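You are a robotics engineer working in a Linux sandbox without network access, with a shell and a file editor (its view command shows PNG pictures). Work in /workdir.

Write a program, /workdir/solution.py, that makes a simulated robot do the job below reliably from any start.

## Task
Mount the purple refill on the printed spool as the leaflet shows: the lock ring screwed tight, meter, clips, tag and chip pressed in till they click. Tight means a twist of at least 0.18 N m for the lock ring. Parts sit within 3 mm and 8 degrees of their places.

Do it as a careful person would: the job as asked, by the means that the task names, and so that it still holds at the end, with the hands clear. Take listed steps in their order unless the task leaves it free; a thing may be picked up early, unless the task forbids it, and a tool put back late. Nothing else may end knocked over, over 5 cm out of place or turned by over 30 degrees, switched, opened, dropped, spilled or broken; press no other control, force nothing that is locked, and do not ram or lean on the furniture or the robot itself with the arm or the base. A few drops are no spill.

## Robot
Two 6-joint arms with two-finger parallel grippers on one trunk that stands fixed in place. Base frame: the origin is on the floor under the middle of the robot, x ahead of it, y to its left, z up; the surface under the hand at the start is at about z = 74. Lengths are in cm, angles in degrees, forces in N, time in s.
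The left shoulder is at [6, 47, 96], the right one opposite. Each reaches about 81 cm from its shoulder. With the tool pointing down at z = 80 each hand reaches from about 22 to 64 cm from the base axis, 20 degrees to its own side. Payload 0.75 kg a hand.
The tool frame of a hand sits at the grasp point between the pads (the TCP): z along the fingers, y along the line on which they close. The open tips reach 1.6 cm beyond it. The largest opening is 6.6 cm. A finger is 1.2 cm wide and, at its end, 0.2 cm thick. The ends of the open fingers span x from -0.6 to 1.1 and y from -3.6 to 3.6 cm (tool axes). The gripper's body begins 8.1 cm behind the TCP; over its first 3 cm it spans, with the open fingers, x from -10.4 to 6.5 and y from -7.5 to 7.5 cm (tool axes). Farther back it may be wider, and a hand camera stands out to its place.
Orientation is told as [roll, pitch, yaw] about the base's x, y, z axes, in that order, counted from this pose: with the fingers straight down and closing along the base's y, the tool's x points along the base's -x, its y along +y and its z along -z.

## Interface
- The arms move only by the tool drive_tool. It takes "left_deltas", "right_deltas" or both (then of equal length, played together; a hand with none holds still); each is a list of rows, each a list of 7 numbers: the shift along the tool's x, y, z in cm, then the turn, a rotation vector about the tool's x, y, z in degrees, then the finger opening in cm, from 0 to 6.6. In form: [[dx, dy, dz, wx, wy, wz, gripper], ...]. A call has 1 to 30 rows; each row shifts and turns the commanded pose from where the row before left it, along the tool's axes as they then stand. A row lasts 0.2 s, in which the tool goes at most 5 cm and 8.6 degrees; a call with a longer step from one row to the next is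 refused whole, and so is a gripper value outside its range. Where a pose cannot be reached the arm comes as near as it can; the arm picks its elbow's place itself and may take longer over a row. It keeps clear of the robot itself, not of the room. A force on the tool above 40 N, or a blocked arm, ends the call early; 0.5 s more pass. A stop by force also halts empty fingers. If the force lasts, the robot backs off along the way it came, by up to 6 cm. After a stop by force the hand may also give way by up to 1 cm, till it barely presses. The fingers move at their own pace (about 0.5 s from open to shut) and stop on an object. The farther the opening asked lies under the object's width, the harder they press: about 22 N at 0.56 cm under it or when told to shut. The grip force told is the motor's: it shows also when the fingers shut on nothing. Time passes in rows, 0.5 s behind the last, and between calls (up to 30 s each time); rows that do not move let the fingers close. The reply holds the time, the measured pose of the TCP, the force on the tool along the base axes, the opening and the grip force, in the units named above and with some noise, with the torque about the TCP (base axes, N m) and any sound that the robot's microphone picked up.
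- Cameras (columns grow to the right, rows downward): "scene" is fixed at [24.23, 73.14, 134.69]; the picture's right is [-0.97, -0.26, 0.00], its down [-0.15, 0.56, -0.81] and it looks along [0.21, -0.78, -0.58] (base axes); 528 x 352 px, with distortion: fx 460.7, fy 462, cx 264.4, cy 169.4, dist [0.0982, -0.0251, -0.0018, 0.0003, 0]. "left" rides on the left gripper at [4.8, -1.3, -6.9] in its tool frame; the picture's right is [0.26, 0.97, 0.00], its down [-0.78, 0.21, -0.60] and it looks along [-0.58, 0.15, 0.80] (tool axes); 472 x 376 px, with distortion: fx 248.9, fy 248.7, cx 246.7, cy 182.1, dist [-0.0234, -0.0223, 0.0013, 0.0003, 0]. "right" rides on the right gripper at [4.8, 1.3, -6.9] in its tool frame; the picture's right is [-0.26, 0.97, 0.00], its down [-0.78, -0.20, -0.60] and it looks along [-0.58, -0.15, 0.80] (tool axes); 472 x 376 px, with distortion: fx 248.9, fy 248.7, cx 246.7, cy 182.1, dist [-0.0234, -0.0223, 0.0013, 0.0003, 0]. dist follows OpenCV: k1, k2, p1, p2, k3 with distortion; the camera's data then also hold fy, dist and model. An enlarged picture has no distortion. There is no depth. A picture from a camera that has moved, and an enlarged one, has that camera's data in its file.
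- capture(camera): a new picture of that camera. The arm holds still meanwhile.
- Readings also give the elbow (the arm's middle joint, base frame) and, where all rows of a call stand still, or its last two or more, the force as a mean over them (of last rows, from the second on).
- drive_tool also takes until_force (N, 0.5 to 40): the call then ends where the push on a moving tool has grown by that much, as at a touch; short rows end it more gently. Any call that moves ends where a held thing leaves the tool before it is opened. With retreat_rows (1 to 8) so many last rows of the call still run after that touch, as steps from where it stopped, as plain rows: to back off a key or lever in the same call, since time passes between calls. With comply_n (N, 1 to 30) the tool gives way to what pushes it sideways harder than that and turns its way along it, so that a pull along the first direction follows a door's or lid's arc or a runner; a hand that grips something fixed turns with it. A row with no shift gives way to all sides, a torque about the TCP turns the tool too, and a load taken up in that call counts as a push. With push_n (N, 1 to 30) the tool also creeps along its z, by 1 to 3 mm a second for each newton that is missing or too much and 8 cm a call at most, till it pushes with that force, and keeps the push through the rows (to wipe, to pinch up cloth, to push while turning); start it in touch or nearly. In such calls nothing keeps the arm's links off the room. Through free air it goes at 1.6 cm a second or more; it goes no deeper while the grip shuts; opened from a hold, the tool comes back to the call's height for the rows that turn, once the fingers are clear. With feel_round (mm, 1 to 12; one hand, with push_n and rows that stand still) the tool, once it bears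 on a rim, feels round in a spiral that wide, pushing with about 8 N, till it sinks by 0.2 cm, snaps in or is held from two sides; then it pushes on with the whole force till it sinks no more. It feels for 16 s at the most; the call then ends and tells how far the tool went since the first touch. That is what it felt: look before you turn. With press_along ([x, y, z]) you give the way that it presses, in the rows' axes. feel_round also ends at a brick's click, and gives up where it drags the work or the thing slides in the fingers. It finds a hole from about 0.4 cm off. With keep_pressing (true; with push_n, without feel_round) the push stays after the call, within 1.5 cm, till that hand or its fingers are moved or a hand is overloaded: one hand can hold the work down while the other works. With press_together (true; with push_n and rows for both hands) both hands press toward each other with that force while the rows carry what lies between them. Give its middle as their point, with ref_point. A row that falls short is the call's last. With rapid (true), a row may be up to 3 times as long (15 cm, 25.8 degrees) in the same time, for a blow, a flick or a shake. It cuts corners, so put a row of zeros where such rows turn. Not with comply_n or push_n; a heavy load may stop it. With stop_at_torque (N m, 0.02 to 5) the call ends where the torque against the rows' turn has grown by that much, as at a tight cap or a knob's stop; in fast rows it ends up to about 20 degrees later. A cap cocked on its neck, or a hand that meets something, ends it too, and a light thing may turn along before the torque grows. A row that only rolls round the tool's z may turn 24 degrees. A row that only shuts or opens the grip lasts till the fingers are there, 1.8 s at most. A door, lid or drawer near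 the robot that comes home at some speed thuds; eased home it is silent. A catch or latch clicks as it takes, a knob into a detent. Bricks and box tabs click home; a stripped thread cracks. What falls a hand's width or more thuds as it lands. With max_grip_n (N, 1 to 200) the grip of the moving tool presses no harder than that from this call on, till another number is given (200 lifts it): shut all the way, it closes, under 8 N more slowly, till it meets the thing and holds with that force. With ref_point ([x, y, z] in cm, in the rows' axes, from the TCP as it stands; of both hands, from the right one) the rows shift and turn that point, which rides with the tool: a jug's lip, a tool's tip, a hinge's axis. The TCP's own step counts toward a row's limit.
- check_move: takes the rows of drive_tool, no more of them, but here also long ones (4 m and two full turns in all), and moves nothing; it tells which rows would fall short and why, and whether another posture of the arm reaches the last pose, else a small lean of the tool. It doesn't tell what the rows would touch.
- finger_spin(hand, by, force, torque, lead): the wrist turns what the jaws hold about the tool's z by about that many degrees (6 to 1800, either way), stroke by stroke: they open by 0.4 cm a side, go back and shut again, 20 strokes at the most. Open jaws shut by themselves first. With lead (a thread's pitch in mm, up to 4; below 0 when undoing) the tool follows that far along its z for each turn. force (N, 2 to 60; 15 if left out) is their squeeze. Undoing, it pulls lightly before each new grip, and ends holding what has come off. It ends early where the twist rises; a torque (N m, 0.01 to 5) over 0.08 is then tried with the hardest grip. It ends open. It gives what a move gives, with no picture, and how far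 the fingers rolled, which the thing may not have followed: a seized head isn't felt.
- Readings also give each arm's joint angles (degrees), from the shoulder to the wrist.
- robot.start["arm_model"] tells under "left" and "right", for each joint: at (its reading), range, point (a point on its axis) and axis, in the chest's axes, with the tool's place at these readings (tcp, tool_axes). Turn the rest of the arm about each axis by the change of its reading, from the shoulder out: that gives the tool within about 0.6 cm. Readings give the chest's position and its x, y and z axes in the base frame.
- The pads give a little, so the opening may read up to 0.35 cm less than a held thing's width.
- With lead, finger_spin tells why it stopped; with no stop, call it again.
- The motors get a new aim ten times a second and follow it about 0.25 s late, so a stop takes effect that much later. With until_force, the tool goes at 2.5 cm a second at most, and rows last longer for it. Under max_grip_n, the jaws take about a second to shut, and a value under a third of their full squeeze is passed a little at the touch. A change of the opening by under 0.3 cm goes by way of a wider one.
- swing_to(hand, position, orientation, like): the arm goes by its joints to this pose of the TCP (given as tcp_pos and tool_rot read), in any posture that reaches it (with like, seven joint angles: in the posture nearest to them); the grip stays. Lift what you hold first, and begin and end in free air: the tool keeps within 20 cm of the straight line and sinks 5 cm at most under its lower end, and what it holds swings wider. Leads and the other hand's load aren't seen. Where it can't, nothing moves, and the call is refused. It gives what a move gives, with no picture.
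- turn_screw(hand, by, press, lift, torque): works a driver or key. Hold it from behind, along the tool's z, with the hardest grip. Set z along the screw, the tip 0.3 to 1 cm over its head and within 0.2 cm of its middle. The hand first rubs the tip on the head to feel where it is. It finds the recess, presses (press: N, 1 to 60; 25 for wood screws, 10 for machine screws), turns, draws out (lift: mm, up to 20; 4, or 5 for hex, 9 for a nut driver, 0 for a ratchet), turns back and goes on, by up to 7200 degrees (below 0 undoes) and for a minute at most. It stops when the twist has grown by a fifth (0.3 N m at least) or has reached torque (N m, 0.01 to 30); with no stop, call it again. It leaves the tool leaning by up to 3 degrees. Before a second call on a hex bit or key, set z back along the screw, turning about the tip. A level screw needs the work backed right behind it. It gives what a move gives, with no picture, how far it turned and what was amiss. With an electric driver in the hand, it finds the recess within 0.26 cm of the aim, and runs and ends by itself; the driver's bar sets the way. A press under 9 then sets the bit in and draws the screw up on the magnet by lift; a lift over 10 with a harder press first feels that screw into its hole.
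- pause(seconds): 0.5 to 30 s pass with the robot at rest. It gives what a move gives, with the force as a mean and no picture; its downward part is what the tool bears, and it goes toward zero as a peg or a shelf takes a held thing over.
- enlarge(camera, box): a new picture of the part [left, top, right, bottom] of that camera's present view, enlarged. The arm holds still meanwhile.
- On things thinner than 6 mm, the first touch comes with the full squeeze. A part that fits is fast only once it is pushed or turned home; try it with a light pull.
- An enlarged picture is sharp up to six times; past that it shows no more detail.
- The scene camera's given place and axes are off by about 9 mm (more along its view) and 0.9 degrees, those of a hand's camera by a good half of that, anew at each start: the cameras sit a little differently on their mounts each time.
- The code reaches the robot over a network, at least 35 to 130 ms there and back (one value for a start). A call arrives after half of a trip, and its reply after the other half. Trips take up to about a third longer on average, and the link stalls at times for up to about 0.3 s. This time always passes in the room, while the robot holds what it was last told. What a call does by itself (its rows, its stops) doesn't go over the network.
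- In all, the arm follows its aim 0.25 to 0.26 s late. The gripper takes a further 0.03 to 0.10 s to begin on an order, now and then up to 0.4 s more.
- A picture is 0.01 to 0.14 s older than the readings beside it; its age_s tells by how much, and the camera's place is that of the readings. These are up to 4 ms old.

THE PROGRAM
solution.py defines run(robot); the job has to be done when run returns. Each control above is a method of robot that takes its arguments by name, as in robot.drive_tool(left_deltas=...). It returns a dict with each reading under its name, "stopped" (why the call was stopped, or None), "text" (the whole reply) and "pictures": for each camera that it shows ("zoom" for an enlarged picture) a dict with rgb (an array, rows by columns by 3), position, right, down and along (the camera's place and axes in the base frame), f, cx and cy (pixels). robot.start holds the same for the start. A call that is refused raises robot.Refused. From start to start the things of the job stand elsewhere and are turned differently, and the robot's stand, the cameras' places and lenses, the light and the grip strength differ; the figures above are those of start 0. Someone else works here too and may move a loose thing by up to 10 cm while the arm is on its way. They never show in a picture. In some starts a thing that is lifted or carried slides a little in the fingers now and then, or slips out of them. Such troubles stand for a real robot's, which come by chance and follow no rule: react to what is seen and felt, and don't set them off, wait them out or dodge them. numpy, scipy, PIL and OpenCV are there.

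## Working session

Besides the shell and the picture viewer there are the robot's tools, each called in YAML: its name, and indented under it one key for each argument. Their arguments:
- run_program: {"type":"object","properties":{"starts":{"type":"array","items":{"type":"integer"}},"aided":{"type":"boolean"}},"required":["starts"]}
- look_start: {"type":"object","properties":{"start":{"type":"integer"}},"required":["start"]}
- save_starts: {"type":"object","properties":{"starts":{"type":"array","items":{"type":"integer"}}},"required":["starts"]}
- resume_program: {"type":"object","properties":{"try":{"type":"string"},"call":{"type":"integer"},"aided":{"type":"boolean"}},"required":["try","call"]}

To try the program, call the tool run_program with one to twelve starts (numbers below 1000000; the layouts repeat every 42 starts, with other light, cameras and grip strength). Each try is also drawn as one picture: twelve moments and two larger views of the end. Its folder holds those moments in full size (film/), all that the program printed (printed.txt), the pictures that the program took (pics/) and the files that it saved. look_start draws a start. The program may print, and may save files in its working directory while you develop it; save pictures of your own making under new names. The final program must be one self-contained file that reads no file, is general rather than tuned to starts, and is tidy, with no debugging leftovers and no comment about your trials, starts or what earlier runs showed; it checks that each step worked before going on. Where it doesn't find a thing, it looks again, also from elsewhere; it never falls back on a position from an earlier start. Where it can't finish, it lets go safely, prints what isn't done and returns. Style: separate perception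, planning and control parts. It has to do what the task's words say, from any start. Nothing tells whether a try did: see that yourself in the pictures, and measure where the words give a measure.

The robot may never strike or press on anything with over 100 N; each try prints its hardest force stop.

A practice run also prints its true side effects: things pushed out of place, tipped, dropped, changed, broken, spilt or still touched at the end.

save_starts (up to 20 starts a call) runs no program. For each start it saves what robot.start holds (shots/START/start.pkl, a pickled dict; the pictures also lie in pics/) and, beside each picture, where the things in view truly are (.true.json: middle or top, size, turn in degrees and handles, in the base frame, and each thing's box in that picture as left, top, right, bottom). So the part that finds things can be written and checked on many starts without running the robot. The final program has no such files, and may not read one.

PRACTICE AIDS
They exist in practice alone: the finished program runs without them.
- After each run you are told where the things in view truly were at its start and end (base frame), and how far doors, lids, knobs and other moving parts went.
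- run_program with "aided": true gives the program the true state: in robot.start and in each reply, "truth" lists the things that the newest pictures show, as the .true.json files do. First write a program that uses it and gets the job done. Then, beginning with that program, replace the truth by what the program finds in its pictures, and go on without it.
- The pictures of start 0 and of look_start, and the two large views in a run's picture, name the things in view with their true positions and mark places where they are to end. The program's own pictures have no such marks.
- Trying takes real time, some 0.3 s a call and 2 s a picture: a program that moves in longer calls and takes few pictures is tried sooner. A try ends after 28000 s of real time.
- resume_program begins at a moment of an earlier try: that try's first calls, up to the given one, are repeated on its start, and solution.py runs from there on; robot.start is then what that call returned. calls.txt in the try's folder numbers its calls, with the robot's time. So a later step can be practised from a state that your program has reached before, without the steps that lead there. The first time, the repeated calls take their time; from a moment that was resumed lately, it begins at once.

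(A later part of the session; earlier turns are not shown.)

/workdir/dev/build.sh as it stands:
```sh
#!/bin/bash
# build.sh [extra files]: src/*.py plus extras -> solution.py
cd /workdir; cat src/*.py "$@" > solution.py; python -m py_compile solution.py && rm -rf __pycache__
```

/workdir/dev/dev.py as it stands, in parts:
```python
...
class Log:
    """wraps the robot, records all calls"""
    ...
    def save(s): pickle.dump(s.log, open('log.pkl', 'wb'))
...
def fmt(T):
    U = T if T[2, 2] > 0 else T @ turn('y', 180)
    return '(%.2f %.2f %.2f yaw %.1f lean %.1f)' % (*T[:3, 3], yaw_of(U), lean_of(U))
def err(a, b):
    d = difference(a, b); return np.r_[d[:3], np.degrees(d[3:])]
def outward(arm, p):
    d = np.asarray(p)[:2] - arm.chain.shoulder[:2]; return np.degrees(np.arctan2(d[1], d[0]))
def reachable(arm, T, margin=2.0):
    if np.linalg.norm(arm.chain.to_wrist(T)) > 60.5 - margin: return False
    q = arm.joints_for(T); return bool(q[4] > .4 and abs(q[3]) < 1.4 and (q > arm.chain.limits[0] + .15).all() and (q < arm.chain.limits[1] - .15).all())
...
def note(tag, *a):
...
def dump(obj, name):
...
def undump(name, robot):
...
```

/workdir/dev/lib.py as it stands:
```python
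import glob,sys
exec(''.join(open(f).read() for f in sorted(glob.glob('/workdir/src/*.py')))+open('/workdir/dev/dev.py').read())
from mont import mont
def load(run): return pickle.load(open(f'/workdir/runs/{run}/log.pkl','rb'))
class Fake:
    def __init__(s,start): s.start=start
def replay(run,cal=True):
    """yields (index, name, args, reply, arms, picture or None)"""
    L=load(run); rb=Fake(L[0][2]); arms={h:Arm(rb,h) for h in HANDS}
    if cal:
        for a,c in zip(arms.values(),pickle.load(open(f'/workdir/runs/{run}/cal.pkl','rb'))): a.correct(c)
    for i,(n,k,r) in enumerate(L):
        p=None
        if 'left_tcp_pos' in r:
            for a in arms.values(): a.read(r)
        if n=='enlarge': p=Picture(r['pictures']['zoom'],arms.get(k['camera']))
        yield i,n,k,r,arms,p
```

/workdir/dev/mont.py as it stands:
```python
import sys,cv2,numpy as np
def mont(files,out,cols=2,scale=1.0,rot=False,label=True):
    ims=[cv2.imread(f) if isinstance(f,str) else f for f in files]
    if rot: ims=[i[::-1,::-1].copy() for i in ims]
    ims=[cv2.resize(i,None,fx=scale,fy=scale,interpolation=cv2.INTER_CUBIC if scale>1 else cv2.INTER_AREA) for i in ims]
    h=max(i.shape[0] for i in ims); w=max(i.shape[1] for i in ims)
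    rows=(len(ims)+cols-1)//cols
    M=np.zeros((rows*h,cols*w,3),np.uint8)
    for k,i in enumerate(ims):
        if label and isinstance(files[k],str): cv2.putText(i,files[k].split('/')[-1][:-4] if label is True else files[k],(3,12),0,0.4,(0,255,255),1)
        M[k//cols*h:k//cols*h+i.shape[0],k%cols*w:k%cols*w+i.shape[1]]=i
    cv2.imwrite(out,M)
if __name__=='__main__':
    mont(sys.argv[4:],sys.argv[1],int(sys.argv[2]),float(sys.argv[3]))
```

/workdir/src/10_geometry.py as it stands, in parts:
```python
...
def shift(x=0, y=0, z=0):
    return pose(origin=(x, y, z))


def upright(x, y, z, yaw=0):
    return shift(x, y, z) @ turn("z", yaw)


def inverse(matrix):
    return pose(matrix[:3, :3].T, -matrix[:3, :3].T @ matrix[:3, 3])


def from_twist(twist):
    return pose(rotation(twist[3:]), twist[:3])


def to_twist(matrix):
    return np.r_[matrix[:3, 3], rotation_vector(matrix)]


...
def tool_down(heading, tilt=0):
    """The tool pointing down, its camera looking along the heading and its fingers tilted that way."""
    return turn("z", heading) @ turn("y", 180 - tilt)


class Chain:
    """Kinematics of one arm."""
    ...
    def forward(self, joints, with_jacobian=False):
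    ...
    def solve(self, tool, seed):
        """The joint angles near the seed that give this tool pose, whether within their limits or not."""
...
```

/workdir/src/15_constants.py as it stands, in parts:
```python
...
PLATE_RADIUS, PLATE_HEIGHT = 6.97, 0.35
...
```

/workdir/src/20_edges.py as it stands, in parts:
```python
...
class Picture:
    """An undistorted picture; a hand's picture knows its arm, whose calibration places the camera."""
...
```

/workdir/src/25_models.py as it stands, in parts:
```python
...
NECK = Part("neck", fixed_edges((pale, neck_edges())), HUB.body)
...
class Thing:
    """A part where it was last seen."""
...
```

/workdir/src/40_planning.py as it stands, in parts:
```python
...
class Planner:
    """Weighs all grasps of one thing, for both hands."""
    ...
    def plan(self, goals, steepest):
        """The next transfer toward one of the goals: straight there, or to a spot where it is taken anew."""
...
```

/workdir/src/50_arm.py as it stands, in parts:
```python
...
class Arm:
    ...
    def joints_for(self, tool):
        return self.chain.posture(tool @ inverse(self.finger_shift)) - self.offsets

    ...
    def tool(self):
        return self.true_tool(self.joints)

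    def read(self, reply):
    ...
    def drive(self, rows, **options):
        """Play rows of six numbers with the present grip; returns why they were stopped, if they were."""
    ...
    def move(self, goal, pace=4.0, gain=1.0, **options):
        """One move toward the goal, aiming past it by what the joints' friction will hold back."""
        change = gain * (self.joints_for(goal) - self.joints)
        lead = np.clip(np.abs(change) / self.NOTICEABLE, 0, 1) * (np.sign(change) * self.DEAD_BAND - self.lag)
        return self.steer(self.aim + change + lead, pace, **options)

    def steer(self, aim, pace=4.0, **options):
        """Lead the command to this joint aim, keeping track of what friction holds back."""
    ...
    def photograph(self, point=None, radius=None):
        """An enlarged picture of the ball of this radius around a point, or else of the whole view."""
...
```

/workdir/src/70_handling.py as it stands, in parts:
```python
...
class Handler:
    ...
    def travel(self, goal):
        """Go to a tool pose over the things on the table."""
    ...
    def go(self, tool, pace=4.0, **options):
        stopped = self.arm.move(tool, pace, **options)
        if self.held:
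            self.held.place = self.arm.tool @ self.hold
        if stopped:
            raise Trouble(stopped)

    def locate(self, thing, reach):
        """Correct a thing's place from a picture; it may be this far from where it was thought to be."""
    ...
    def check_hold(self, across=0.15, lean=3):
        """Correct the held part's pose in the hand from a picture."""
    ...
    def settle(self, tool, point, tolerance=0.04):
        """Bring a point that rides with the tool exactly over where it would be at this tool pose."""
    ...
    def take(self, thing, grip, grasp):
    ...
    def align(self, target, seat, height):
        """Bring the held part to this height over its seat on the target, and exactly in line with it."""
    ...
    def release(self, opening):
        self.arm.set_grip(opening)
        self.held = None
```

run_program:
  starts: [15,13]
  aided: true

```text
start 15: the program crashed; ended at 44 s after 39 calls; force stops 0; side effects: none; picture: runs/012_start15/film.png
truly, at the start (base frame, cm): spool hub middle [48.4, 17.5, 77.5], turned -97.0 degrees; refill coil middle [41.7, 33.5, 76.1], turned -97.0 degrees; spool flange middle [45.4, -1.3, 74.6], turned -19.0 degrees; desiccant pod middle [29.3, 24.3, 76.8], turned -101.0 degrees; lock ring middle [31.3, 12.8, 74.6], turned -70.0 degrees; humidity meter middle [30.9, 48.8, 74.8], turned -135.0 degrees; filament clip middle [34.9, 21.2, 74.6], turned -37.0 degrees; filament clip middle [30.6, -3.8, 74.6], turned 92.0 degrees; material tag middle [27.9, 0.7, 74.6], turned -135.0 degrees; colour chip middle [32.9, 1.6, 74.6], turned -132.0 degrees; blue pulley middle [42.0, 48.0, 74.8], turned 90.0 degrees; leaflet middle [75.5, 25.5, 87.3], turned -97.0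 degrees; brown mailer right inner wall middle [37.3, 57.9, 74.1], turned to -0.0 degrees (shut 90.0, open 0.0); brown mailer right wall top middle [37.3, 61.2, 74.1], turned to -0.0 degrees (shut 90.0, open 0.0)
truly, at the end (base frame, cm): spool hub middle [48.4, 17.5, 77.5], turned -97.0 degrees; refill coil middle [41.7, 33.5, 76.1], turned -97.0 degrees; spool flange middle [45.4, -1.3, 74.6], turned -19.0 degrees; desiccant pod middle [29.3, 24.3, 76.8], turned -101.0 degrees; lock ring middle [31.3, 12.8, 74.6], turned -70.0 degrees; humidity meter middle [30.9, 48.8, 74.8], turned -135.0 degrees; filament clip middle [34.9, 21.2, 74.6], turned -37.0 degrees; filament clip middle [30.6, -3.8, 74.6], turned 92.0 degrees; material tag middle [27.9, 0.7, 74.6], turned -135.0 degrees; colour chip middle [32.9, 1.6, 74.6], turned -132.0 degrees; blue pulley middle [42.0, 48.0, 74.8], turned 90.0 degrees; brown mailer right inner wall middle [37.3, 57.9, 74.1], turned to -0.0 degrees (shut 90.0, open 0.0); brown mailer right wall top middle [37.3, 61.2, 74.1], turned to -0.0 degrees (shut 90.0, open 0.0); brown mailer right front ear middle [29.2, 65.8, 74.1], turned to -0.0 degrees (shut 90.0, open 0.0); brown mailer right outer wall middle [37.3, 64.6, 74.1], turned to -0.0 degrees (shut 90.0, open 0.0); folded blue t-shirt middle [60.0, -29.8, 77.1], turned -89.0 degrees
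truly, parts that move: brown mailer right inner wall turns from 90 (shut) to 0 (open) degrees: -0 at the start, -0 to -0 on the way, -0 at the end; brown mailer right wall top turns from 90 (shut) to 0 (open) degrees: -0 at the start, -0 to -0 on the way, -0 at the end; brown mailer right front ear turns from 90 (shut) to 0 (open) degrees: -0 at the start, -0 to -0 on the way, -0 at the end; brown mailer right outer wall turns from 90 (shut) to 0 (open) degrees: -0 at the start, -0 to -0 on the way, -0 at the end; brown mailer right back ear turns from 90 (shut) to 0 (open) degrees: 0 at the start, 0 to 0 on the way, 0 at the end
['hub', 'coil', 'flange', 'pod', 'ring', 'meter', 'clip', 'clip', 'tag', 'chip']
mount 0.99 [ 0.93  0.51 -0.37  0.06 -0.   -0.24]
flange 0 0.94 0.85 [-0.48  1.23  0.    3.49  4.58 -4.2 ]
mount 0.91 [ 0.97  0.53 -0.45  0.03  0.01 -0.16]
flange 1 0.25 0.83 [ 1.36  1.89  1.98  3.81  3.45 -5.4 ]
mount 0.99 [ 0.93  0.5  -0.38  0.05 -0.   -0.27]
flange 2 0.94 0.87 [-0.96  0.61 -0.88  3.17  3.9  -5.62]
mount 0.93 [ 0.96  0.53 -0.44  0.02  0.01 -0.12]
flange 3 0.62 0.8 [-0.15 -2.4  -1.78  2.18  4.5  -5.56]
flange 4 0.15 0.08 [ 0.34  0.07 -1.86 -0.97 -0.58  7.22]
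flange 5 0.67 0.83 [ 0.11  0.66  0.16  3.8   4.86 -4.29]
flange 6 0.17 0.09 [-1.36  1.93  0.04  0.64  1.04 -2.94]
mount 0.95 [ 0.76 -0.09 -0.58 -0.04 -0.01  0.08]
hub 0 0.88 0.87 [ 0.35 -2.52  0.17 -2.79 -0.26 -1.88]
mount 0.98 [ 0.79 -0.12 -0.65 -0.1   0.02  0.12]
hub 1 0.92 0.88 [ 0.21 -1.   -0.88 -2.42  0.88 -2.2 ]
mount 0.85 [ 0.76 -0.09 -0.58 -0.04 -0.01  0.11]
hub 2 0.75 0.9 [ 0.29 -0.38 -0.64 -3.13 -1.3  -1.55]
mount 0.65 [ 0.56 -0.01 -0.31 -0.05  0.02 -0.  ]
hub 3 0.84 0.89 [ 0.1  -1.84  0.25 -2.69 -1.01 -1.33]
hub 4 0.82 0.9 [ 1.14 -1.4   0.82 -1.71 -1.83 -0.66]
hub 5 0.82 0.88 [ 0.57 -2.36  0.95 -2.24 -0.86 -1.68]
hub 6 0.83 0.86 [-0.12 -1.41 -0.62 -1.73  1.03 -1.95]
left [-0.   -0.13  0.51 -1.74  1.31  2.1 ] [ 0.    0.05 -0.02  0.01 -0.28 -0.93] [-0.12  0.45  0.43]
right [-0.01  0.16 -0.1  -5.15 -0.35 -1.63] [ 0.03 -0.01  0.05  0.26 -0.63 -0.95] [-0.18  0.08 -0.18]
resid [0.027, 0.022, 0.024, 0.096, 0.146, 0.076] 73.96318964495684
flange [ 1.52 -1.63 -0.04  0.    0.   -1.85]
hub [-0.46  0.51 -0.04  0.    0.   -0.03]
#39 STATE cal
Traceback (most recent call last):
  File "solution.py", line 1156, in run
    h = H[tr.arm]; arm = tr.arm; print(arm.hand, tr.final, fmt(coil.place @ tr.grasp), fmt(tr.goal @ tr.grasp))
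          ^^^^^^
AttributeError: 'NoneType' object has no attribute 'arm'

start 13: the program crashed; ended at 40 s after 36 calls; force stops 0; side effects: none; picture: runs/012_start13/film.png
truly, at the start (base frame, cm): spool hub middle [52.1, 22.8, 77.5], turned -90.0 degrees; refill coil middle [53.7, 39.3, 76.1], turned -26.0 degrees; spool flange middle [46.8, 4.1, 74.6], turned -75.0 degrees; desiccant pod middle [30.3, 39.7, 76.8], turned 52.0 degrees; lock ring middle [31.0, 9.0, 74.6], turned -71.0 degrees; humidity meter middle [32.7, 47.9, 74.8], turned -128.0 degrees; filament clip middle [26.0, 33.2, 74.6], turned 82.0 degrees; filament clip middle [29.8, 18.6, 74.6], turned 170.0 degrees; material tag middle [30.3, 1.8, 74.6], turned -23.0 degrees; colour chip middle [42.3, 18.6, 74.6], turned 50.0 degrees; blue pulley middle [42.0, 53.0, 74.8], turned 90.0 degrees; brown mailer right inner wall middle [37.3, 62.9, 74.1], turned to -0.0 degrees (shut 90.0, open 0.0)
truly, at the end (base frame, cm): spool hub middle [52.1, 22.8, 77.5], turned -90.0 degrees; refill coil middle [53.7, 39.3, 76.1], turned -26.0 degrees; spool flange middle [46.8, 4.1, 74.6], turned -75.0 degrees; desiccant pod middle [30.3, 39.7, 76.8], turned 52.0 degrees; lock ring middle [31.0, 9.0, 74.6], turned -71.0 degrees; humidity meter middle [32.7, 47.9, 74.8], turned -128.0 degrees; filament clip middle [26.0, 33.2, 74.6], turned 82.0 degrees; filament clip middle [29.8, 18.6, 74.6], turned 170.0 degrees; material tag middle [30.3, 1.8, 74.6], turned -23.0 degrees; colour chip middle [42.3, 18.6, 74.6], turned 50.0 degrees; blue pulley middle [42.0, 53.0, 74.8], turned 90.0 degrees; brown mailer right inner wall middle [37.3, 62.9, 74.1], turned to -0.0 degrees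 (shut 90.0, open 0.0); brown mailer right wall top middle [37.3, 66.2, 74.1], turned to -0.0 degrees (shut 90.0, open 0.0); folded blue t-shirt middle [60.0, -24.8, 77.1], turned -89.0 degrees; folded blue t-shirt middle [60.8, -24.3, 75.0], turned -91.0 degrees; brown mailer right outer wall middle [37.3, 69.6, 74.1], turned to -0.0 degrees (shut 90.0, open 0.0)
truly, parts that move: brown mailer right inner wall turns from 90 (shut) to 0 (open) degrees: -0 at the start, -0 to -0 on the way, -0 at the end; brown mailer right wall top turns from 90 (shut) to 0 (open) degrees: -0 at the start, -0 to -0 on the way, -0 at the end; brown mailer right front ear turns from 90 (shut) to 0 (open) degrees: -0 at the start, -0 to -0 on the way, -0 at the end; brown mailer right outer wall turns from 90 (shut) to 0 (open) degrees: -0 at the start, -0 to -0 on the way, -0 at the end; brown mailer right back ear turns from 90 (shut) to 0 (open) degrees: 0 at the start, 0 to 0 on the way, 0 at the end
['hub', 'coil', 'flange', 'pod', 'ring', 'meter', 'clip', 'clip', 'tag', 'chip']
mount 0.89 [ 0.2   0.25 -0.83  0.14  0.02 -0.72]
flange 0 0.62 0.86 [ 0.2   0.31 -0.48  3.98  5.04 -6.05]
mount 0.86 [ 0.22  0.26 -0.88  0.16  0.03 -0.63]
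flange 1 0.54 0.82 [ 1.57  1.22  1.21  3.87  5.38 -6.45]
mount 0.82 [ 0.2   0.25 -0.83  0.13  0.02 -0.65]
flange 2 0.68 0.88 [ 0.47  0.02 -0.76  4.46  4.85 -6.98]
mount 0.85 [ 0.21  0.26 -0.87  0.14  0.04 -0.63]
flange 3 0.3 0.92 [ 0.82 -2.44 -1.76  3.92  4.01 -7.34]
flange 4 0.21 0.13 [-1.33 -3.04 -0.45 -1.89  2.39 -4.42]
flange 5 0.49 0.81 [ 0.71  0.08 -0.43  4.68  5.74 -5.63]
flange 6 0.33 0.82 [ 2.95  0.75  1.69  4.68  4.93 -6.47]
mount 0.95 [-0.34  0.16  0.72  0.03  0.01 -0.04]
hub 0 0.83 0.88 [-0.82 -0.77  0.88 -1.53  0.53  0.09]
mount 0.97 [-0.32  0.16  0.68  0.08  0.03 -0.03]
hub 1 0.84 0.87 [-0.98 -0.46  0.23 -0.61  1.43  0.54]
mount 0.98 [-0.34  0.16  0.72  0.03  0.01 -0.06]
hub 2 0.93 0.85 [-0.06 -0.52  0.97 -1.55  0.93  0.03]
skip 3 [54.14 33.47 92.  ] [  7.2   37.56  63.68  21.7   88.14 -79.88]
hub 4 0.82 0.88 [ 0.17  0.    1.38 -1.89 -0.73  0.72]
hub 5 0.85 0.85 [-0.83 -0.44  0.76 -1.27  0.2   0.44]
hub 6 0.83 0.87 [-1.12  0.22  0.01 -0.17  0.96  1.08]
left [-0.    0.09  0.18 -1.71 -0.34  0.88] [ 0.06  0.03  0.01  0.07 -0.09  0.79] [ 0.26 -0.03 -0.08]
right [ 0.    0.32  0.04 -3.7  -0.86 -5.06] [ 0.13 -0.    0.02  0.21  0.38 -0.83] [ 0.48  0.18 -0.67]
resid [0.012, 0.023, 0.018, 0.118, 0.092, 0.06] 73.95035587133161
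flange [ 1.26 -1.08 -0.05  0.    0.   -0.53]
hub [ 0.2   0.56 -0.05  0.    0.    0.86]
#36 STATE cal
Traceback (most recent call last):
  File "solution.py", line 1156, in run
    h = H[tr.arm]; arm = tr.arm; print(arm.hand, tr.final, fmt(coil.place @ tr.grasp), fmt(tr.goal @ tr.grasp))
          ^^^^^^
AttributeError: 'NoneType' object has no attribute 'arm'
```

```bash
cd /workdir; cat >> dev/dev.py <<'E'
import sys, traceback, os
def quiet():
    sys.stdout = open('notes.txt', 'w', buffering=1)
def show(arm, tag): note(tag, fmt(arm.tool), 'F', arm.force, 'open', arm.opening)
def dev_run(robot, body):
    global ROBOT
    ROBOT = robot = Log(robot); out = sys.stdout; quiet()
    try: body(robot)
    except Exception:
        traceback.print_exc(file=sys.stdout); print(traceback.format_exc()[-300:], file=out)
    finally:
        robot.save(); sys.stdout = out
E
cat > dev/x2.py <<'E'
def body(robot):
        print(os.getcwd(), list(robot.start))
        arms, L, H = undump('/workdir/runs/012_start15/state_cal.pkl', robot)
        T = {t.part.name: t for t in L.things}
        hub, coil = T['hub'], T['coil']
        seats = [upright(0, 0, PLATE_HEIGHT, y) for y in range(0, 360, 15)]
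        goals = [hub.place @ shift(z=6) @ s for s in seats]
        tr = Planner(L, arms, coil).plan(goals, 10)
        h = H[tr.arm]; arm = tr.arm; print(arm.hand, tr.final, fmt(coil.place @ tr.grasp), fmt(tr.goal @ tr.grasp))
        h.take(coil, tr.grip, tr.grasp); show(arm, 'lifted')
        seat = shift(z=-6) @ inverse(hub.place) @ tr.goal
        h.travel(hub.place @ shift(z=8.5) @ seat @ inverse(h.hold)); show(arm, 'over')
        dump((arms, L, H, seat), 'state_over.pkl'); note('STATE over')
        try: h.align(hub, seat, 7.3)
        except Trouble as e: print(e)
        for z in (5.5, 4.4):
            g = hub.place @ shift(z=z) @ seat @ inverse(h.hold)
            h.go(g, .6); h.settle(g, h.hold[:3, 3]); h.check_hold(); h.locate(Thing(NECK, hub.place), .3); show(arm, 'down')
        h.release(4.4); show(arm, 'released')
        arm.move(shift(z=6) @ arm.tool); arm.photograph()
        dump((arms, L, H), 'state_coil.pkl'); note('STATE coil')
def run(robot): dev_run(robot, body)
E
dev/build.sh dev/dev.py dev/x2.py
```

```text
(no output)
```

resume_program:
  try: "012_start15"
  call: 39
  aided: true

```text
start 15: the program ran to its end; ended at 73 s after 36 calls; force stops 0; side effects: none; picture: runs/013_start15/film.png
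truly, at the start (base frame, cm): spool hub middle [48.4, 17.5, 77.5], turned -97.0 degrees; refill coil middle [41.7, 33.5, 76.1], turned -97.0 degrees; spool flange middle [45.4, -1.3, 74.6], turned -19.0 degrees; desiccant pod middle [29.3, 24.3, 76.8], turned -101.0 degrees; lock ring middle [31.3, 12.8, 74.6], turned -70.0 degrees; humidity meter middle [30.9, 48.8, 74.8], turned -135.0 degrees; filament clip middle [34.9, 21.2, 74.6], turned -37.0 degrees; filament clip middle [30.6, -3.8, 74.6], turned 92.0 degrees; material tag middle [27.9, 0.7, 74.6], turned -135.0 degrees; colour chip middle [32.9, 1.6, 74.6], turned -132.0 degrees; blue pulley middle [42.0, 48.0, 74.8], turned 90.0 degrees; leaflet middle [75.5, 25.5, 87.3], turned -97.0 degrees; brown mailer right inner wall middle [37.3, 57.9, 74.1], turned to -0.0 degrees (shut 90.0, open 0.0); brown mailer right wall top middle [37.3, 61.2, 74.1], turned to -0.0 degrees (shut 90.0, open 0.0)
truly, at the end (base frame, cm): spool hub middle [48.3, 17.5, 77.5], turned -97.0 degrees; refill coil middle [48.4, 17.5, 76.5], turned -97.0 degrees; spool flange middle [45.4, -1.3, 74.6], turned -19.0 degrees; desiccant pod middle [29.3, 24.3, 76.8], turned -101.0 degrees; lock ring middle [31.3, 12.8, 74.6], turned -70.0 degrees; humidity meter middle [30.9, 48.8, 74.8], turned -135.0 degrees; filament clip middle [34.9, 21.2, 74.6], turned -37.0 degrees; filament clip middle [30.6, -3.8, 74.6], turned 92.0 degrees; material tag middle [27.9, 0.7, 74.6], turned -135.0 degrees; colour chip middle [32.9, 1.6, 74.6], turned -132.0 degrees; leaflet middle [75.5, 25.5, 87.3], turned -97.0 degrees; blue pulley middle [42.0, 48.0, 74.8], turned 90.0 degrees; folded blue t-shirt middle [60.0, -29.8, 77.1], turned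 -89.0 degrees; brown mailer right inner wall middle [37.3, 57.9, 74.1], turned to -0.0 degrees (shut 90.0, open 0.0); folded blue t-shirt middle [60.8, -29.3, 75.0], turned -91.0 degrees; brown mailer right wall top middle [37.3, 61.2, 74.1], turned to -0.0 degrees (shut 90.0, open 0.0)
truly, parts that move: brown mailer right inner wall turns from 90 (shut) to 0 (open) degrees: -0 at the start, -0 to -0 on the way, -0 at the end; brown mailer right wall top turns from 90 (shut) to 0 (open) degrees: -0 at the start, -0 to -0 on the way, -0 at the end; brown mailer right front ear turns from 90 (shut) to 0 (open) degrees: -0 at the start, -0 to -0 on the way, -0 at the end; brown mailer right outer wall turns from 90 (shut) to 0 (open) degrees: -0 at the start, -0 to -0 on the way, -0 at the end; brown mailer right back ear turns from 90 (shut) to 0 (open) degrees: 0 at the start, 0 to 0 on the way, 0 at the end; brown mailer right lid wing turns from 90 (shut) to 0 (open) degrees: 0 at the start, 0 to 0 on the way, 0 at the end
```

```bash
cd /workdir/runs/013_start15; cut -c1-220 notes.txt; ls; head -3 calls.txt; tail -2 calls.txt; cd /workdir; python dev/mont.py pics/m.png 4 0.55 runs/013_start15/o*.jpg
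```

```text
/workdir/runs/013_start15 ['stopped', 'text', 'time_s', 'left_tcp_pos', 'left_tool_rot', 'left_ft_force', 'left_torque', 'left_opening', 'left_gripper_force', 'left_joint angles', 'left_elbow', 'right_tcp_pos', 'right_to
left True (42.42 37.69 78.30 yaw -7.0 lean 0.0) (48.66 22.20 84.61 yaw -7.0 lean 0.0)
#3 locate coil sup 0.72 moved [-0.52  0.41 -0.11 -0.13  0.15  0.  ] z 73.89
#5 locate coil sup 0.71 moved [ 0.04 -0.   -0.01 -0.02  0.05 -0.  ] z 73.88
#5   settle [-0.26  0.2  -0.01]
#6   settle [-0.06  0.07  0.08]
#7   settle [ 0.23 -0.14  0.04]
#8   settle [ 0.13 -0.1  -0.15]
#9   settle [ 0.11 -0.01 -0.05]
#10   settle [-0.02  0.02 -0.04]
#10 grasp [ 0.01 -0.01 -0.14 -0.18 -0.06  0.04]
#11 opening 3.13 3.1
#12 hold coil sup 0.65 moved [ 0.02  0.02  0.01 -0.1   0.1   0.  ] z 73.89
#14 hold coil sup 0.68 moved [ 0.    0.06  0.01  0.12 -0.26 -0.  ] z 75.40
#14 lifted (41.85 38.21 79.53 yaw -6.8 lean 0.4) F [-0.8  0.8 -5.3] open 3.13
#17 over (49.03 22.32 87.08 yaw -7.2 lean 0.2) F [-3.5  2.8 -2.7] open 3.13
#17 STATE over
#18 hold coil sup 0.70 moved [ 0.03 -0.05  0.   -0.21  0.24  0.  ] z 82.92
#19 locate hub sup 0.42 moved [ 0.23  0.17  0.02  0.05  0.12 10.4 ] z 73.99
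the hub is not where it was
#20   settle [-0.24 -0.17  0.01]
#21   settle [-0.1   0.   -0.18]
#22   settle [ 0.11 -0.1  -0.1 ]
#23   settle [ 0.13 -0.05  0.3 ]
#25 hold coil sup 0.66 moved [-0.02 -0.01 -0.02  0.03 -0.23  0.  ] z 79.74
#26 locate neck sup 0.00 moved [0. 0. 0. 0. 0. 0.] z 73.96
#26 down (48.71 22.20 83.87 yaw -7.3 lean 0.5) F [-1.7 -0.2 -2.1] open 3.13
#27   settle [ 0.05  0.08 -0.07]
#28   settle [-0.05  0.15 -0.16]
#29   settle [-0.05  0.07  0.14]
#30   settle [ 0.17 -0.06  0.12]
#32 hold coil sup 0.66 moved [0.02 0.01 0.01 0.   0.02 0.  ] z 78.51
#33 locate neck sup 0.00 moved [0. 0. 0. 0. 0. 0.] z 73.96
#33 down (48.68 22.27 82.70 yaw -7.3 lean 0.6) F [-0.8  1.1 -1.1] open 3.13
#34 released (48.66 22.22 82.70 yaw -7.3 lean 0.4) F [-1.4  0.4  0.6] open 4.43
#36 STATE coil
calls.txt
film
film.png
log.pkl
notes.txt
o003_locate_coil.jpg
o005_locate_coil.jpg
o012_hold_coil.jpg
o014_hold_coil.jpg
o018_hold_coil.jpg
o019_locate_hub.jpg
o025_hold_coil.jpg
o026_locate_neck.jpg
o032_hold_coil.jpg
o033_locate_neck.jpg
pics
printed.txt
solution.py
state_coil.pkl
state_over.pkl
1 1.4 s drive_tool
2 3.6 s drive_tool
3 3.7 s enlarge
74 72.4 s drive_tool
75 72.5 s enlarge
```

View /workdir/pics/m.png

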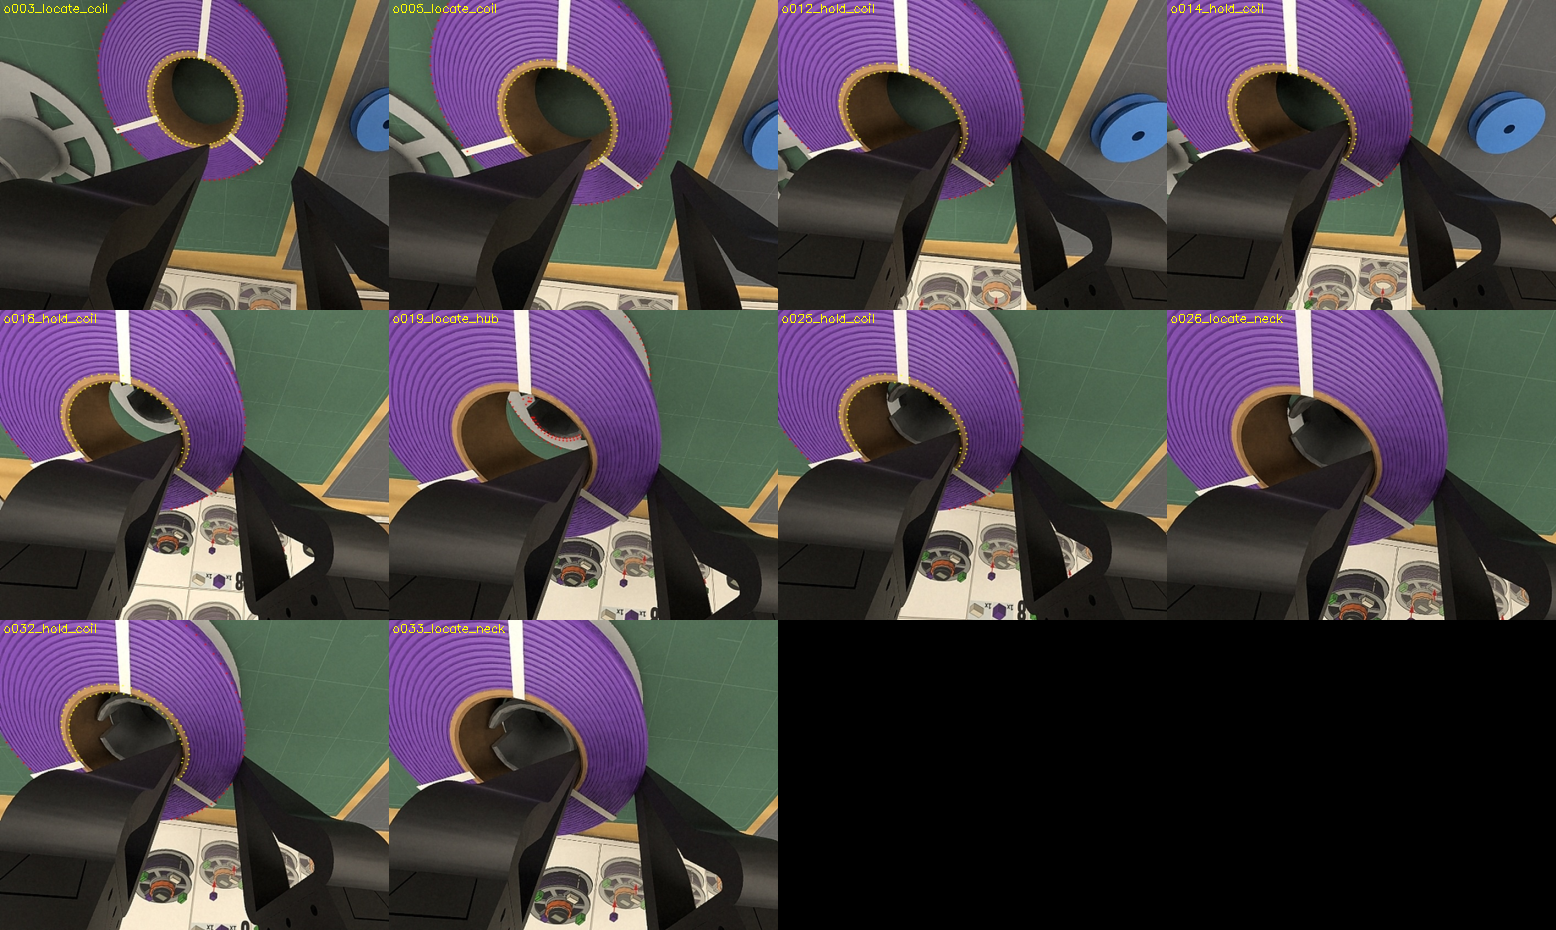

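```bash
cd /workdir; cat > dev/j1.py <<'E'
from lib import *
import sys
run=sys.argv[1]; hand=sys.argv[2]; st=sys.argv[3]
L=load(run); arms=undump(st,None)[0]; arm=[a for a in arms if a.hand==hand][0]
cmd=arm.chain.forward(arm.aim); q=arm.aim.copy()
for i,(n,k,r) in enumerate(L):
    if n!='drive_tool' or hand+'_deltas' not in k: continue
    for row in k[hand+'_deltas']: cmd=cmd@from_twist(np.r_[row[:3],np.radians(row[3:6])])
    q0=q; j0=arm.joints; q=arm.chain.solve(cmd,q); arm.read(r)
    print(i,len(k[hand+'_deltas']),'dcmd',np.degrees(q-q0),'dq',np.degrees(arm.joints-j0),'lag',np.degrees(q-arm.joints))
E
cd dev; python j1.py 013_start15 left /workdir/runs/012_start15/state_cal.pkl
```

```text
1 6 dcmd [-12.13  37.64 -10.9    1.63 -26.31  -1.2 ] dq [-12.17  37.14 -10.13   2.03 -25.64  -1.68] lag [-0.04  0.25 -0.54 -0.2  -0.07  0.4 ]
2 1 dcmd [ 0.28 -1.69 -0.17 -0.41 -0.67  0.48] dq [ 0.03 -0.29 -0.28 -0.13 -0.44  0.4 ] lag [ 0.21 -1.16 -0.42 -0.47 -0.3   0.48]
4 3 dcmd [-0.75  5.53  3.87 -0.05 -8.01 -0.6 ] dq [-0.31  3.81  3.19 -0.06 -8.27 -0.39] lag [-0.23  0.56  0.26 -0.46 -0.04  0.26]
6 1 dcmd [-0.    0.   -0.   -0.51  0.81  0.35] dq [-0.03  0.14  0.12 -0.21  0.26  0.03] lag [-0.2   0.42  0.15 -0.76  0.5   0.58]
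7 5 dcmd [-0.23  3.99  0.44  0.29 -3.7  -0.34] dq [-0.26  3.8   0.36  0.14 -3.05 -0.33] lag [-0.16  0.62  0.22 -0.61 -0.14  0.58]
8 1 dcmd [-0.    0.   -0.    0.32 -0.67 -0.2 ] dq [ 0.03  0.08  0.03 -0.04 -0.42  0.25] lag [-0.19  0.55  0.19 -0.26 -0.4   0.12]
9 1 dcmd [ 0.   -0.    0.    0.28 -0.4  -0.36] dq [-0.05  0.07 -0.06  0.47 -0.02 -0.52] lag [-0.14  0.48  0.25 -0.46 -0.77  0.27]
10 1 dcmd [-0.    0.   -0.   -0.06 -0.3  -0.01] dq [ 0.01  0.1   0.05 -0.04 -0.55  0.02] lag [-0.15  0.38  0.2  -0.48 -0.52  0.24]
11 1 dcmd [0. 0. 0. 0. 0. 0.] dq [-0.05 -0.04  0.07 -0.19 -0.4  -0.21] lag [-0.11  0.42  0.13 -0.29 -0.12  0.45]
13 3 dcmd [ 0.   -3.74 -0.93 -0.02  3.27  0.03] dq [ 0.01 -2.17 -0.27 -0.04  3.13  0.52] lag [-0.11 -1.15 -0.53 -0.27  0.02 -0.03]
15 2 dcmd [-0.   -7.76 -2.5  -0.05 10.26  0.07] dq [-0.05 -7.82 -2.23 -0.08  9.83  0.05] lag [-0.07 -1.09 -0.8  -0.24  0.45 -0.02]
16 5 dcmd [ 16.69  20.22 -35.2   -0.23  15.59  16.17] dq [ 17.02  18.84 -34.89  -0.43  15.76  16.45] lag [-0.39  0.29 -1.1  -0.04  0.28 -0.3 ]
17 1 dcmd [-0.72  0.28 -0.3   0.2  -0.17 -0.29] dq [-0.75  0.55 -1.03  0.01  0.49 -0.34] lag [-0.36  0.02 -0.37  0.16 -0.37 -0.25]
20 6 dcmd [ 0.62  1.96  3.54 -0.13 -5.2   0.31] dq [ 0.    1.7   2.83  0.03 -5.16 -0.15] lag [ 0.26  0.29  0.33 -0.01 -0.42  0.2 ]
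21 1 dcmd [-0.    0.   -0.    0.7   0.3  -0.29] dq [ 0.04  0.05  0.17  0.49 -0.18  0.01] lag [ 0.22  0.24  0.16  0.19  0.06 -0.1 ]
22 1 dcmd [-0.   -0.    0.    0.11  0.18 -0.23] dq [ 0.02  0.18  0.11 -0.    0.26 -0.07] lag [ 0.2   0.06  0.05  0.31 -0.01 -0.26]
23 1 dcmd [ 0.   -0.   -0.    0.08 -0.36 -0.13] dq [ 0.04  0.1  -0.11  0.01  0.01 -0.37] lag [ 0.16 -0.04  0.16  0.38 -0.38 -0.03]
24 1 dcmd [-0.    0.    0.   -0.02 -0.28  0.31] dq [-0.   -0.03  0.08  0.02 -0.28  0.28] lag [ 0.16 -0.01  0.08  0.34 -0.37  0.  ]
27 2 dcmd [ 0.28  1.16  0.17 -0.53 -1.05  0.44] dq [ 0.06  1.22 -0.07  0.03 -0.85  0.12] lag [ 0.39 -0.07  0.32 -0.22 -0.57  0.33]
28 1 dcmd [-0.   -0.   -0.   -0.25 -0.02  0.05] dq [ 0.18  0.    0.06 -0.38 -0.37  0.45] lag [ 0.21 -0.08  0.26 -0.08 -0.22 -0.08]
29 1 dcmd [-0.   -0.   -0.   -0.28  0.27 -0.03] dq [ 0.07 -0.    0.07 -0.35 -0.04 -0.06] lag [ 0.14 -0.07  0.19 -0.02  0.09 -0.04]
30 1 dcmd [ 0.   -0.    0.   -0.1   0.21  0.18] dq [-0.02  0.06 -0.01  0.03  0.57 -0.02] lag [ 0.16 -0.14  0.2  -0.15 -0.28  0.16]
31 1 dcmd [-0.   -0.   -0.   -0.09 -0.4   0.16] dq [ 0.    0.05 -0.   -0.26 -0.07  0.22] lag [ 0.15 -0.18  0.2   0.02 -0.61  0.1 ]
34 1 dcmd [0. 0. 0. 0. 0. 0.] dq [-0.02 -0.04  0.08  0.21 -0.11 -0.13] lag [ 0.18 -0.14  0.12 -0.19 -0.5   0.22]
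35 2 dcmd [ 0.   -5.75 -4.41  0.02  8.68 -0.05] dq [ 0.03 -4.21 -4.37 -0.16  8.4  -0.13] lag [ 0.15 -1.69  0.09 -0.02 -0.22  0.3 ]
```

```bash
cd /workdir; cat > dev/j2.py <<'E'
from lib import *
import sys
run=sys.argv[1]; hand=sys.argv[2]; st=sys.argv[3]
L=load(run); arms=undump(st,None)[0]; arm=[a for a in arms if a.hand==hand][0]
for i,(n,k,r) in enumerate(L):
    if n=='drive_tool' and hand+'_deltas' in k:
        arm.read(r); print(i,'read',np.degrees(arm.joints), np.array(r[hand+'_joint angles'])[Chain.JOINTS], r[hand+'_tcp_pos'], r[hand+'_tool_rot'],list(r['pictures']))
    if n=='enlarge':
        p=Picture(r['pictures']['zoom'],arm); print(i,'  pic',np.degrees(p.joints), err(arm.chain.forward(p.joints),arm.chain.forward(arm.joints)))
E
cd dev; python j2.py 013_start15 left /workdir/runs/012_start15/state_cal.pkl | head -40
```

```text
1 read [ 14.39  16.64 111.69   2.15  51.45   4.77] [ 14.3  16.7 111.7   2.2  51.5   4.7] [42.58, 37.03, 84.45] [-1.7, -0.1, -8.2] []
2 read [ 14.42  16.35 111.41   2.02  51.02   5.18] [ 14.4  16.3 111.4   2.   51.    5.3] [42.97, 36.95, 84.76] [-1.7, -1.1, -7.9] []
3   pic [ 14.45  16.35 111.45   1.98  50.94   5.24] [-0.01 -0.01 -0.02  0.02 -0.03  0.01]
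4 read [ 14.11  20.16 114.59   1.96  42.75   4.79] [ 14.1  20.1 114.6   2.   42.7   4.7] [42.85, 37.28, 81.02] [-1.6, -2.4, -7.8] []
5   pic [ 14.11  20.22 114.64   2.06  42.59   4.71] [-0.   -0.02 -0.06 -0.07 -0.03 -0.01]
6 read [ 14.08  20.3  114.71   1.75  43.01   4.82] [ 14.1  20.3 114.7   1.8  43.    4.8] [42.66, 37.4, 80.88] [-1.4, -1.9, -7.9] []
7 read [ 13.81  24.09 115.08   1.89  39.96   4.49] [ 13.8  24.1 115.1   1.8  39.9   4.5] [42.42, 37.63, 78.27] [-1.3, -0.8, -7.8] []
8 read [ 13.84  24.17 115.11   1.85  39.54   4.74] [ 13.8  24.2 115.1   1.8  39.5   4.8] [42.51, 37.6, 78.21] [-1.3, -1.1, -7.6] []
9 read [ 13.8   24.24 115.05   2.33  39.52   4.23] [ 13.8  24.2 115.1   2.3  39.4   4.2] [42.53, 37.52, 78.19] [-1.6, -1.1, -7.7] []
10 read [ 13.8   24.34 115.1    2.29  38.97   4.25] [ 13.8  24.3 115.1   2.3  38.9   4.2] [42.65, 37.5, 78.11] [-1.6, -1.5, -7.7] []
11 read [ 13.76  24.29 115.17   2.1   38.56   4.04] [ 13.7  24.3 115.1   2.2  38.6   4. ] [42.77, 37.55, 78.12] [-1.5, -1.9, -8.0] []
12   pic [ 13.78  24.38 115.09   2.17  38.54   4.02] [ 0.03 -0.04 -0.03 -0.05 -0.    0.01]
13 read [ 13.77  22.13 114.89   2.06  41.69   4.56] [ 13.7  22.1 114.9   2.   41.6   4.5] [42.53, 37.58, 79.62] [-1.5, -1.2, -7.6] []
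14   pic [ 13.72  22.12 114.96   2.07  41.62   4.45] [-0.02  0.03 -0.02 -0.01 -0.01 -0.05]
15 read [ 13.72  14.3  112.67   1.98  51.53   4.61] [ 13.7  14.3 112.7   2.   51.5   4.6] [42.48, 37.56, 85.58] [-1.7, -1.4, -7.8] []
16 read [30.73 33.14 77.77  1.55 67.28 21.06] [30.7 33.1 77.9  1.6 67.2 21.1] [48.77, 21.02, 87.18] [-2.0, -1.2, -9.0] []
17 read [29.98 33.69 76.74  1.56 67.78 20.72] [30.  33.6 76.9  1.6 67.7 20.8] [49.36, 21.43, 87.21] [-2.0, -1.2, -8.6] []
18   pic [29.97 33.7  76.75  1.59 67.68 20.72] [ 0.03 -0.01 -0.02 -0.06 -0.05  0.03]
19   pic [29.96 33.71 76.71  1.59 67.7  20.69] [ 0.04 -0.01 -0.01 -0.06 -0.05 -0.  ]
20 read [29.99 35.39 79.57  1.59 62.61 20.58] [30.  35.4 79.6  1.6 62.7 20.6] [49.31, 21.47, 84.38] [-2.2, -1.8, -8.6] []
21 read [30.03 35.44 79.74  2.08 62.43 20.59] [30.  35.5 79.8  2.  62.4 20.6] [49.18, 21.33, 84.26] [-2.6, -1.6, -8.4] []
22 read [30.04 35.61 79.85  2.08 62.69 20.52] [30.  35.7 79.8  2.  62.7 20.5] [49.01, 21.41, 84.05] [-2.4, -1.1, -8.5] []
23 read [30.08 35.72 79.74  2.09 62.7  20.16] [30.1 35.7 79.8  2.1 62.6 20.1] [49.02, 21.36, 84.01] [-2.4, -1.1, -8.9] []
24 read [30.08 35.69 79.83  2.11 62.42 20.44] [30.1 35.7 79.8  2.1 62.5 20.5] [49.07, 21.33, 84.0] [-2.5, -1.3, -8.6] []
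25   pic [30.12 35.74 79.79  2.08 62.44 20.54] [-0.01 -0.03 -0.02  0.03  0.02  0.06]
26   pic [30.12 35.74 79.79  2.08 62.44 20.54] [-0.01 -0.03 -0.02  0.03  0.02  0.06]
27 read [30.14 36.91 79.76  2.14 61.57 20.55] [30.1 36.9 79.8  2.1 61.5 20.6] [49.1, 21.25, 82.97] [-2.4, -1.0, -8.5] []
28 read [30.32 36.92 79.81  1.75 61.2  21.  ] [30.3 36.9 79.8  1.8 61.2 20.9] [49.16, 21.17, 82.94] [-2.2, -1.4, -8.4] []
29 read [30.39 36.91 79.88  1.4  61.16 20.94] [30.3 36.9 79.9  1.5 61.2 20.9] [49.16, 21.22, 82.91] [-1.9, -1.5, -8.7] []
30 read [30.37 36.98 79.88  1.43 61.73 20.92] [30.3 37.  80.   1.5 61.7 20.9] [48.98, 21.33, 82.85] [-1.7, -0.9, -8.7] []
31 read [30.37 37.02 79.88  1.18 61.66 21.14] [30.3 37.  79.9  1.2 61.6 21.1] [49.03, 21.39, 82.81] [-1.5, -1.0, -8.6] []
32   pic [30.38 37.04 79.9   1.19 61.56 21.12] [ 0.01 -0.02 -0.02 -0.04 -0.05 -0.02]
33   pic [30.38 37.04 79.9   1.19 61.56 21.11] [ 0.01 -0.02 -0.02 -0.04 -0.05 -0.02]
34 read [30.35 36.98 79.95  1.39 61.55 21.01] [30.4 37.  79.9  1.3 61.5 21.1] [49.01, 21.35, 82.81] [-1.7, -1.0, -8.6] []
35 read [30.38 32.78 75.58  1.24 69.95 20.88] [30.3 32.8 75.6  1.3 69.9 20.9] [49.21, 21.23, 88.57] [-1.7, -1.2, -9.0] []
36   pic [30.36 32.83 75.53  1.31 70.01 20.84] [-0.   -0.   -0.02 -0.03  0.09  0.  ]
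```

```bash
cd /workdir; cat > dev/x3.py <<'E'
def body(robot):
        arms, L, H = undump('/workdir/runs/013_start15/state_coil.pkl', robot)
        arm = arms[0]
        def pr(tag): print(tag, arm.reply['time_s'], np.degrees(arm.joints), arm.tool[:3, 3])
        for k in range(8): arm.read(robot.pause(seconds=.5)); pr('pause')
        for k in range(3): arm.read(robot.pause(seconds=3)); pr('pause3')
        for k in range(8): arm.drive([np.zeros(6)]); pr('zero')
        for k in range(8): arm.steer(arm.aim + np.radians([0, 0, 0, .1, .1, 0])); pr('+.1')
        for k in range(8): arm.steer(arm.aim - np.radians([0, 0, 0, .1, .1, 0])); pr('-.1')
        for k in range(4): arm.read(robot.pause(seconds=.5)); pr('pause')
        for k in range(3):
            for s in (1, -1):
                arm.steer(arm.aim + s * np.radians([0, 0, 0, .5, .5, 0])); pr('step %d' % s)
                for j in range(2): arm.read(robot.pause(seconds=.5)); pr('  pause')
        for a in arms:
            sg = 1 if a.hand == 'left' else -1
            for x in (21, 23, 25, 27, 29):
              for y in (-10, 0, 10, 20):
                res = ''
                for dh in range(-150, 151, 30):
                    T = shift(x, y * sg, 76) @ tool_down(outward(a, (x, y * sg)) + dh)
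                    if not reachable(a, T): res += ' '; continue
                    path = a.chain.path(a.aim, a.joints_for(T), 3)
                    rows = [[*map(float, to_twist(inverse(p) @ q) * np.r_[1, 1, 1, [180 / np.pi] * 3]), 6.6] for p, q in zip(path, path[1:])]
                    if dh % 60: res += '_'; continue
                    r = robot.r.check_move(**{a.hand + '_deltas': rows})
                    res += 'X' if 'body' in r['text'] else '.'
                    if x == 21 and y == 0 and dh in (0, 60): print(r)
                print(a.hand, x, y * sg, res)
def run(robot): dev_run(robot, body)
E
dev/build.sh dev/dev.py dev/x3.py
```

```text
(no output)
```

resume_program:
  try: "013_start15"
  call: 75

```text
start 15: the program ran to its end; ended at 151 s after 207 calls; force stops 0; side effects: none; picture: runs/014_start15/film.png
truly, at the start (base frame, cm): spool hub middle [48.4, 17.5, 77.5], turned -97.0 degrees; refill coil middle [41.7, 33.5, 76.1], turned -97.0 degrees; spool flange middle [45.4, -1.3, 74.6], turned -19.0 degrees; desiccant pod middle [29.3, 24.3, 76.8], turned -101.0 degrees; lock ring middle [31.3, 12.8, 74.6], turned -70.0 degrees; humidity meter middle [30.9, 48.8, 74.8], turned -135.0 degrees; filament clip middle [34.9, 21.2, 74.6], turned -37.0 degrees; filament clip middle [30.6, -3.8, 74.6], turned 92.0 degrees; material tag middle [27.9, 0.7, 74.6], turned -135.0 degrees; colour chip middle [32.9, 1.6, 74.6], turned -132.0 degrees; blue pulley middle [42.0, 48.0, 74.8], turned 90.0 degrees; leaflet middle [75.5, 25.5, 87.3], turned -97.0 degrees; brown mailer right inner wall middle [37.3, 57.9, 74.1], turned to -0.0 degrees (shut 90.0, open 0.0); brown mailer right wall top middle [37.3, 61.2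, 74.1], turned to -0.0 degrees (shut 90.0, open 0.0)
truly, at the end (base frame, cm): spool hub middle [48.3, 17.5, 77.5], turned -97.0 degrees; refill coil middle [48.4, 17.5, 76.5], turned -97.0 degrees; spool flange middle [45.4, -1.3, 74.6], turned -19.0 degrees; desiccant pod middle [29.3, 24.3, 76.8], turned -101.0 degrees; lock ring middle [31.3, 12.8, 74.6], turned -70.0 degrees; humidity meter middle [30.9, 48.8, 74.8], turned -135.0 degrees; filament clip middle [34.9, 21.2, 74.6], turned -37.0 degrees; filament clip middle [30.6, -3.8, 74.6], turned 92.0 degrees; material tag middle [27.9, 0.7, 74.6], turned -135.0 degrees; colour chip middle [32.9, 1.6, 74.6], turned -132.0 degrees; leaflet middle [75.5, 25.5, 87.3], turned -97.0 degrees; blue pulley middle [42.0, 48.0, 74.8], turned 90.0 degrees; folded blue t-shirt middle [60.0, -29.8, 77.1], turned -89.0 degrees; folded blue t-shirt middle [60.8, -29.3, 75.0], turned -91.0 degrees; brown mailer right inner wall middle [37.3, 57.9, 74.1], turned to -0.0 degrees (shut 90.0, open 0.0); brown mailer right wall top middle [37.3, 61.2, 74.1], turned to -0.0 degrees (shut 90.0, open 0.0)
truly, parts that move: brown mailer right inner wall turns from 90 (shut) to 0 (open) degrees: -0 at the start, -0 to -0 on the way, -0 at the end; brown mailer right wall top turns from 90 (shut) to 0 (open) degrees: -0 at the start, -0 to -0 on the way, -0 at the end; brown mailer right outer wall turns from 90 (shut) to 0 (open) degrees: -0 at the start, -0 to -0 on the way, -0 at the end; brown mailer right back ear turns from 90 (shut) to 0 (open) degrees: 0 at the start, 0 to 0 on the way, 0 at the end; brown mailer right lid wing turns from 90 (shut) to 0 (open) degrees: 0 at the start, 0 to 0 on the way, 0 at the end
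```

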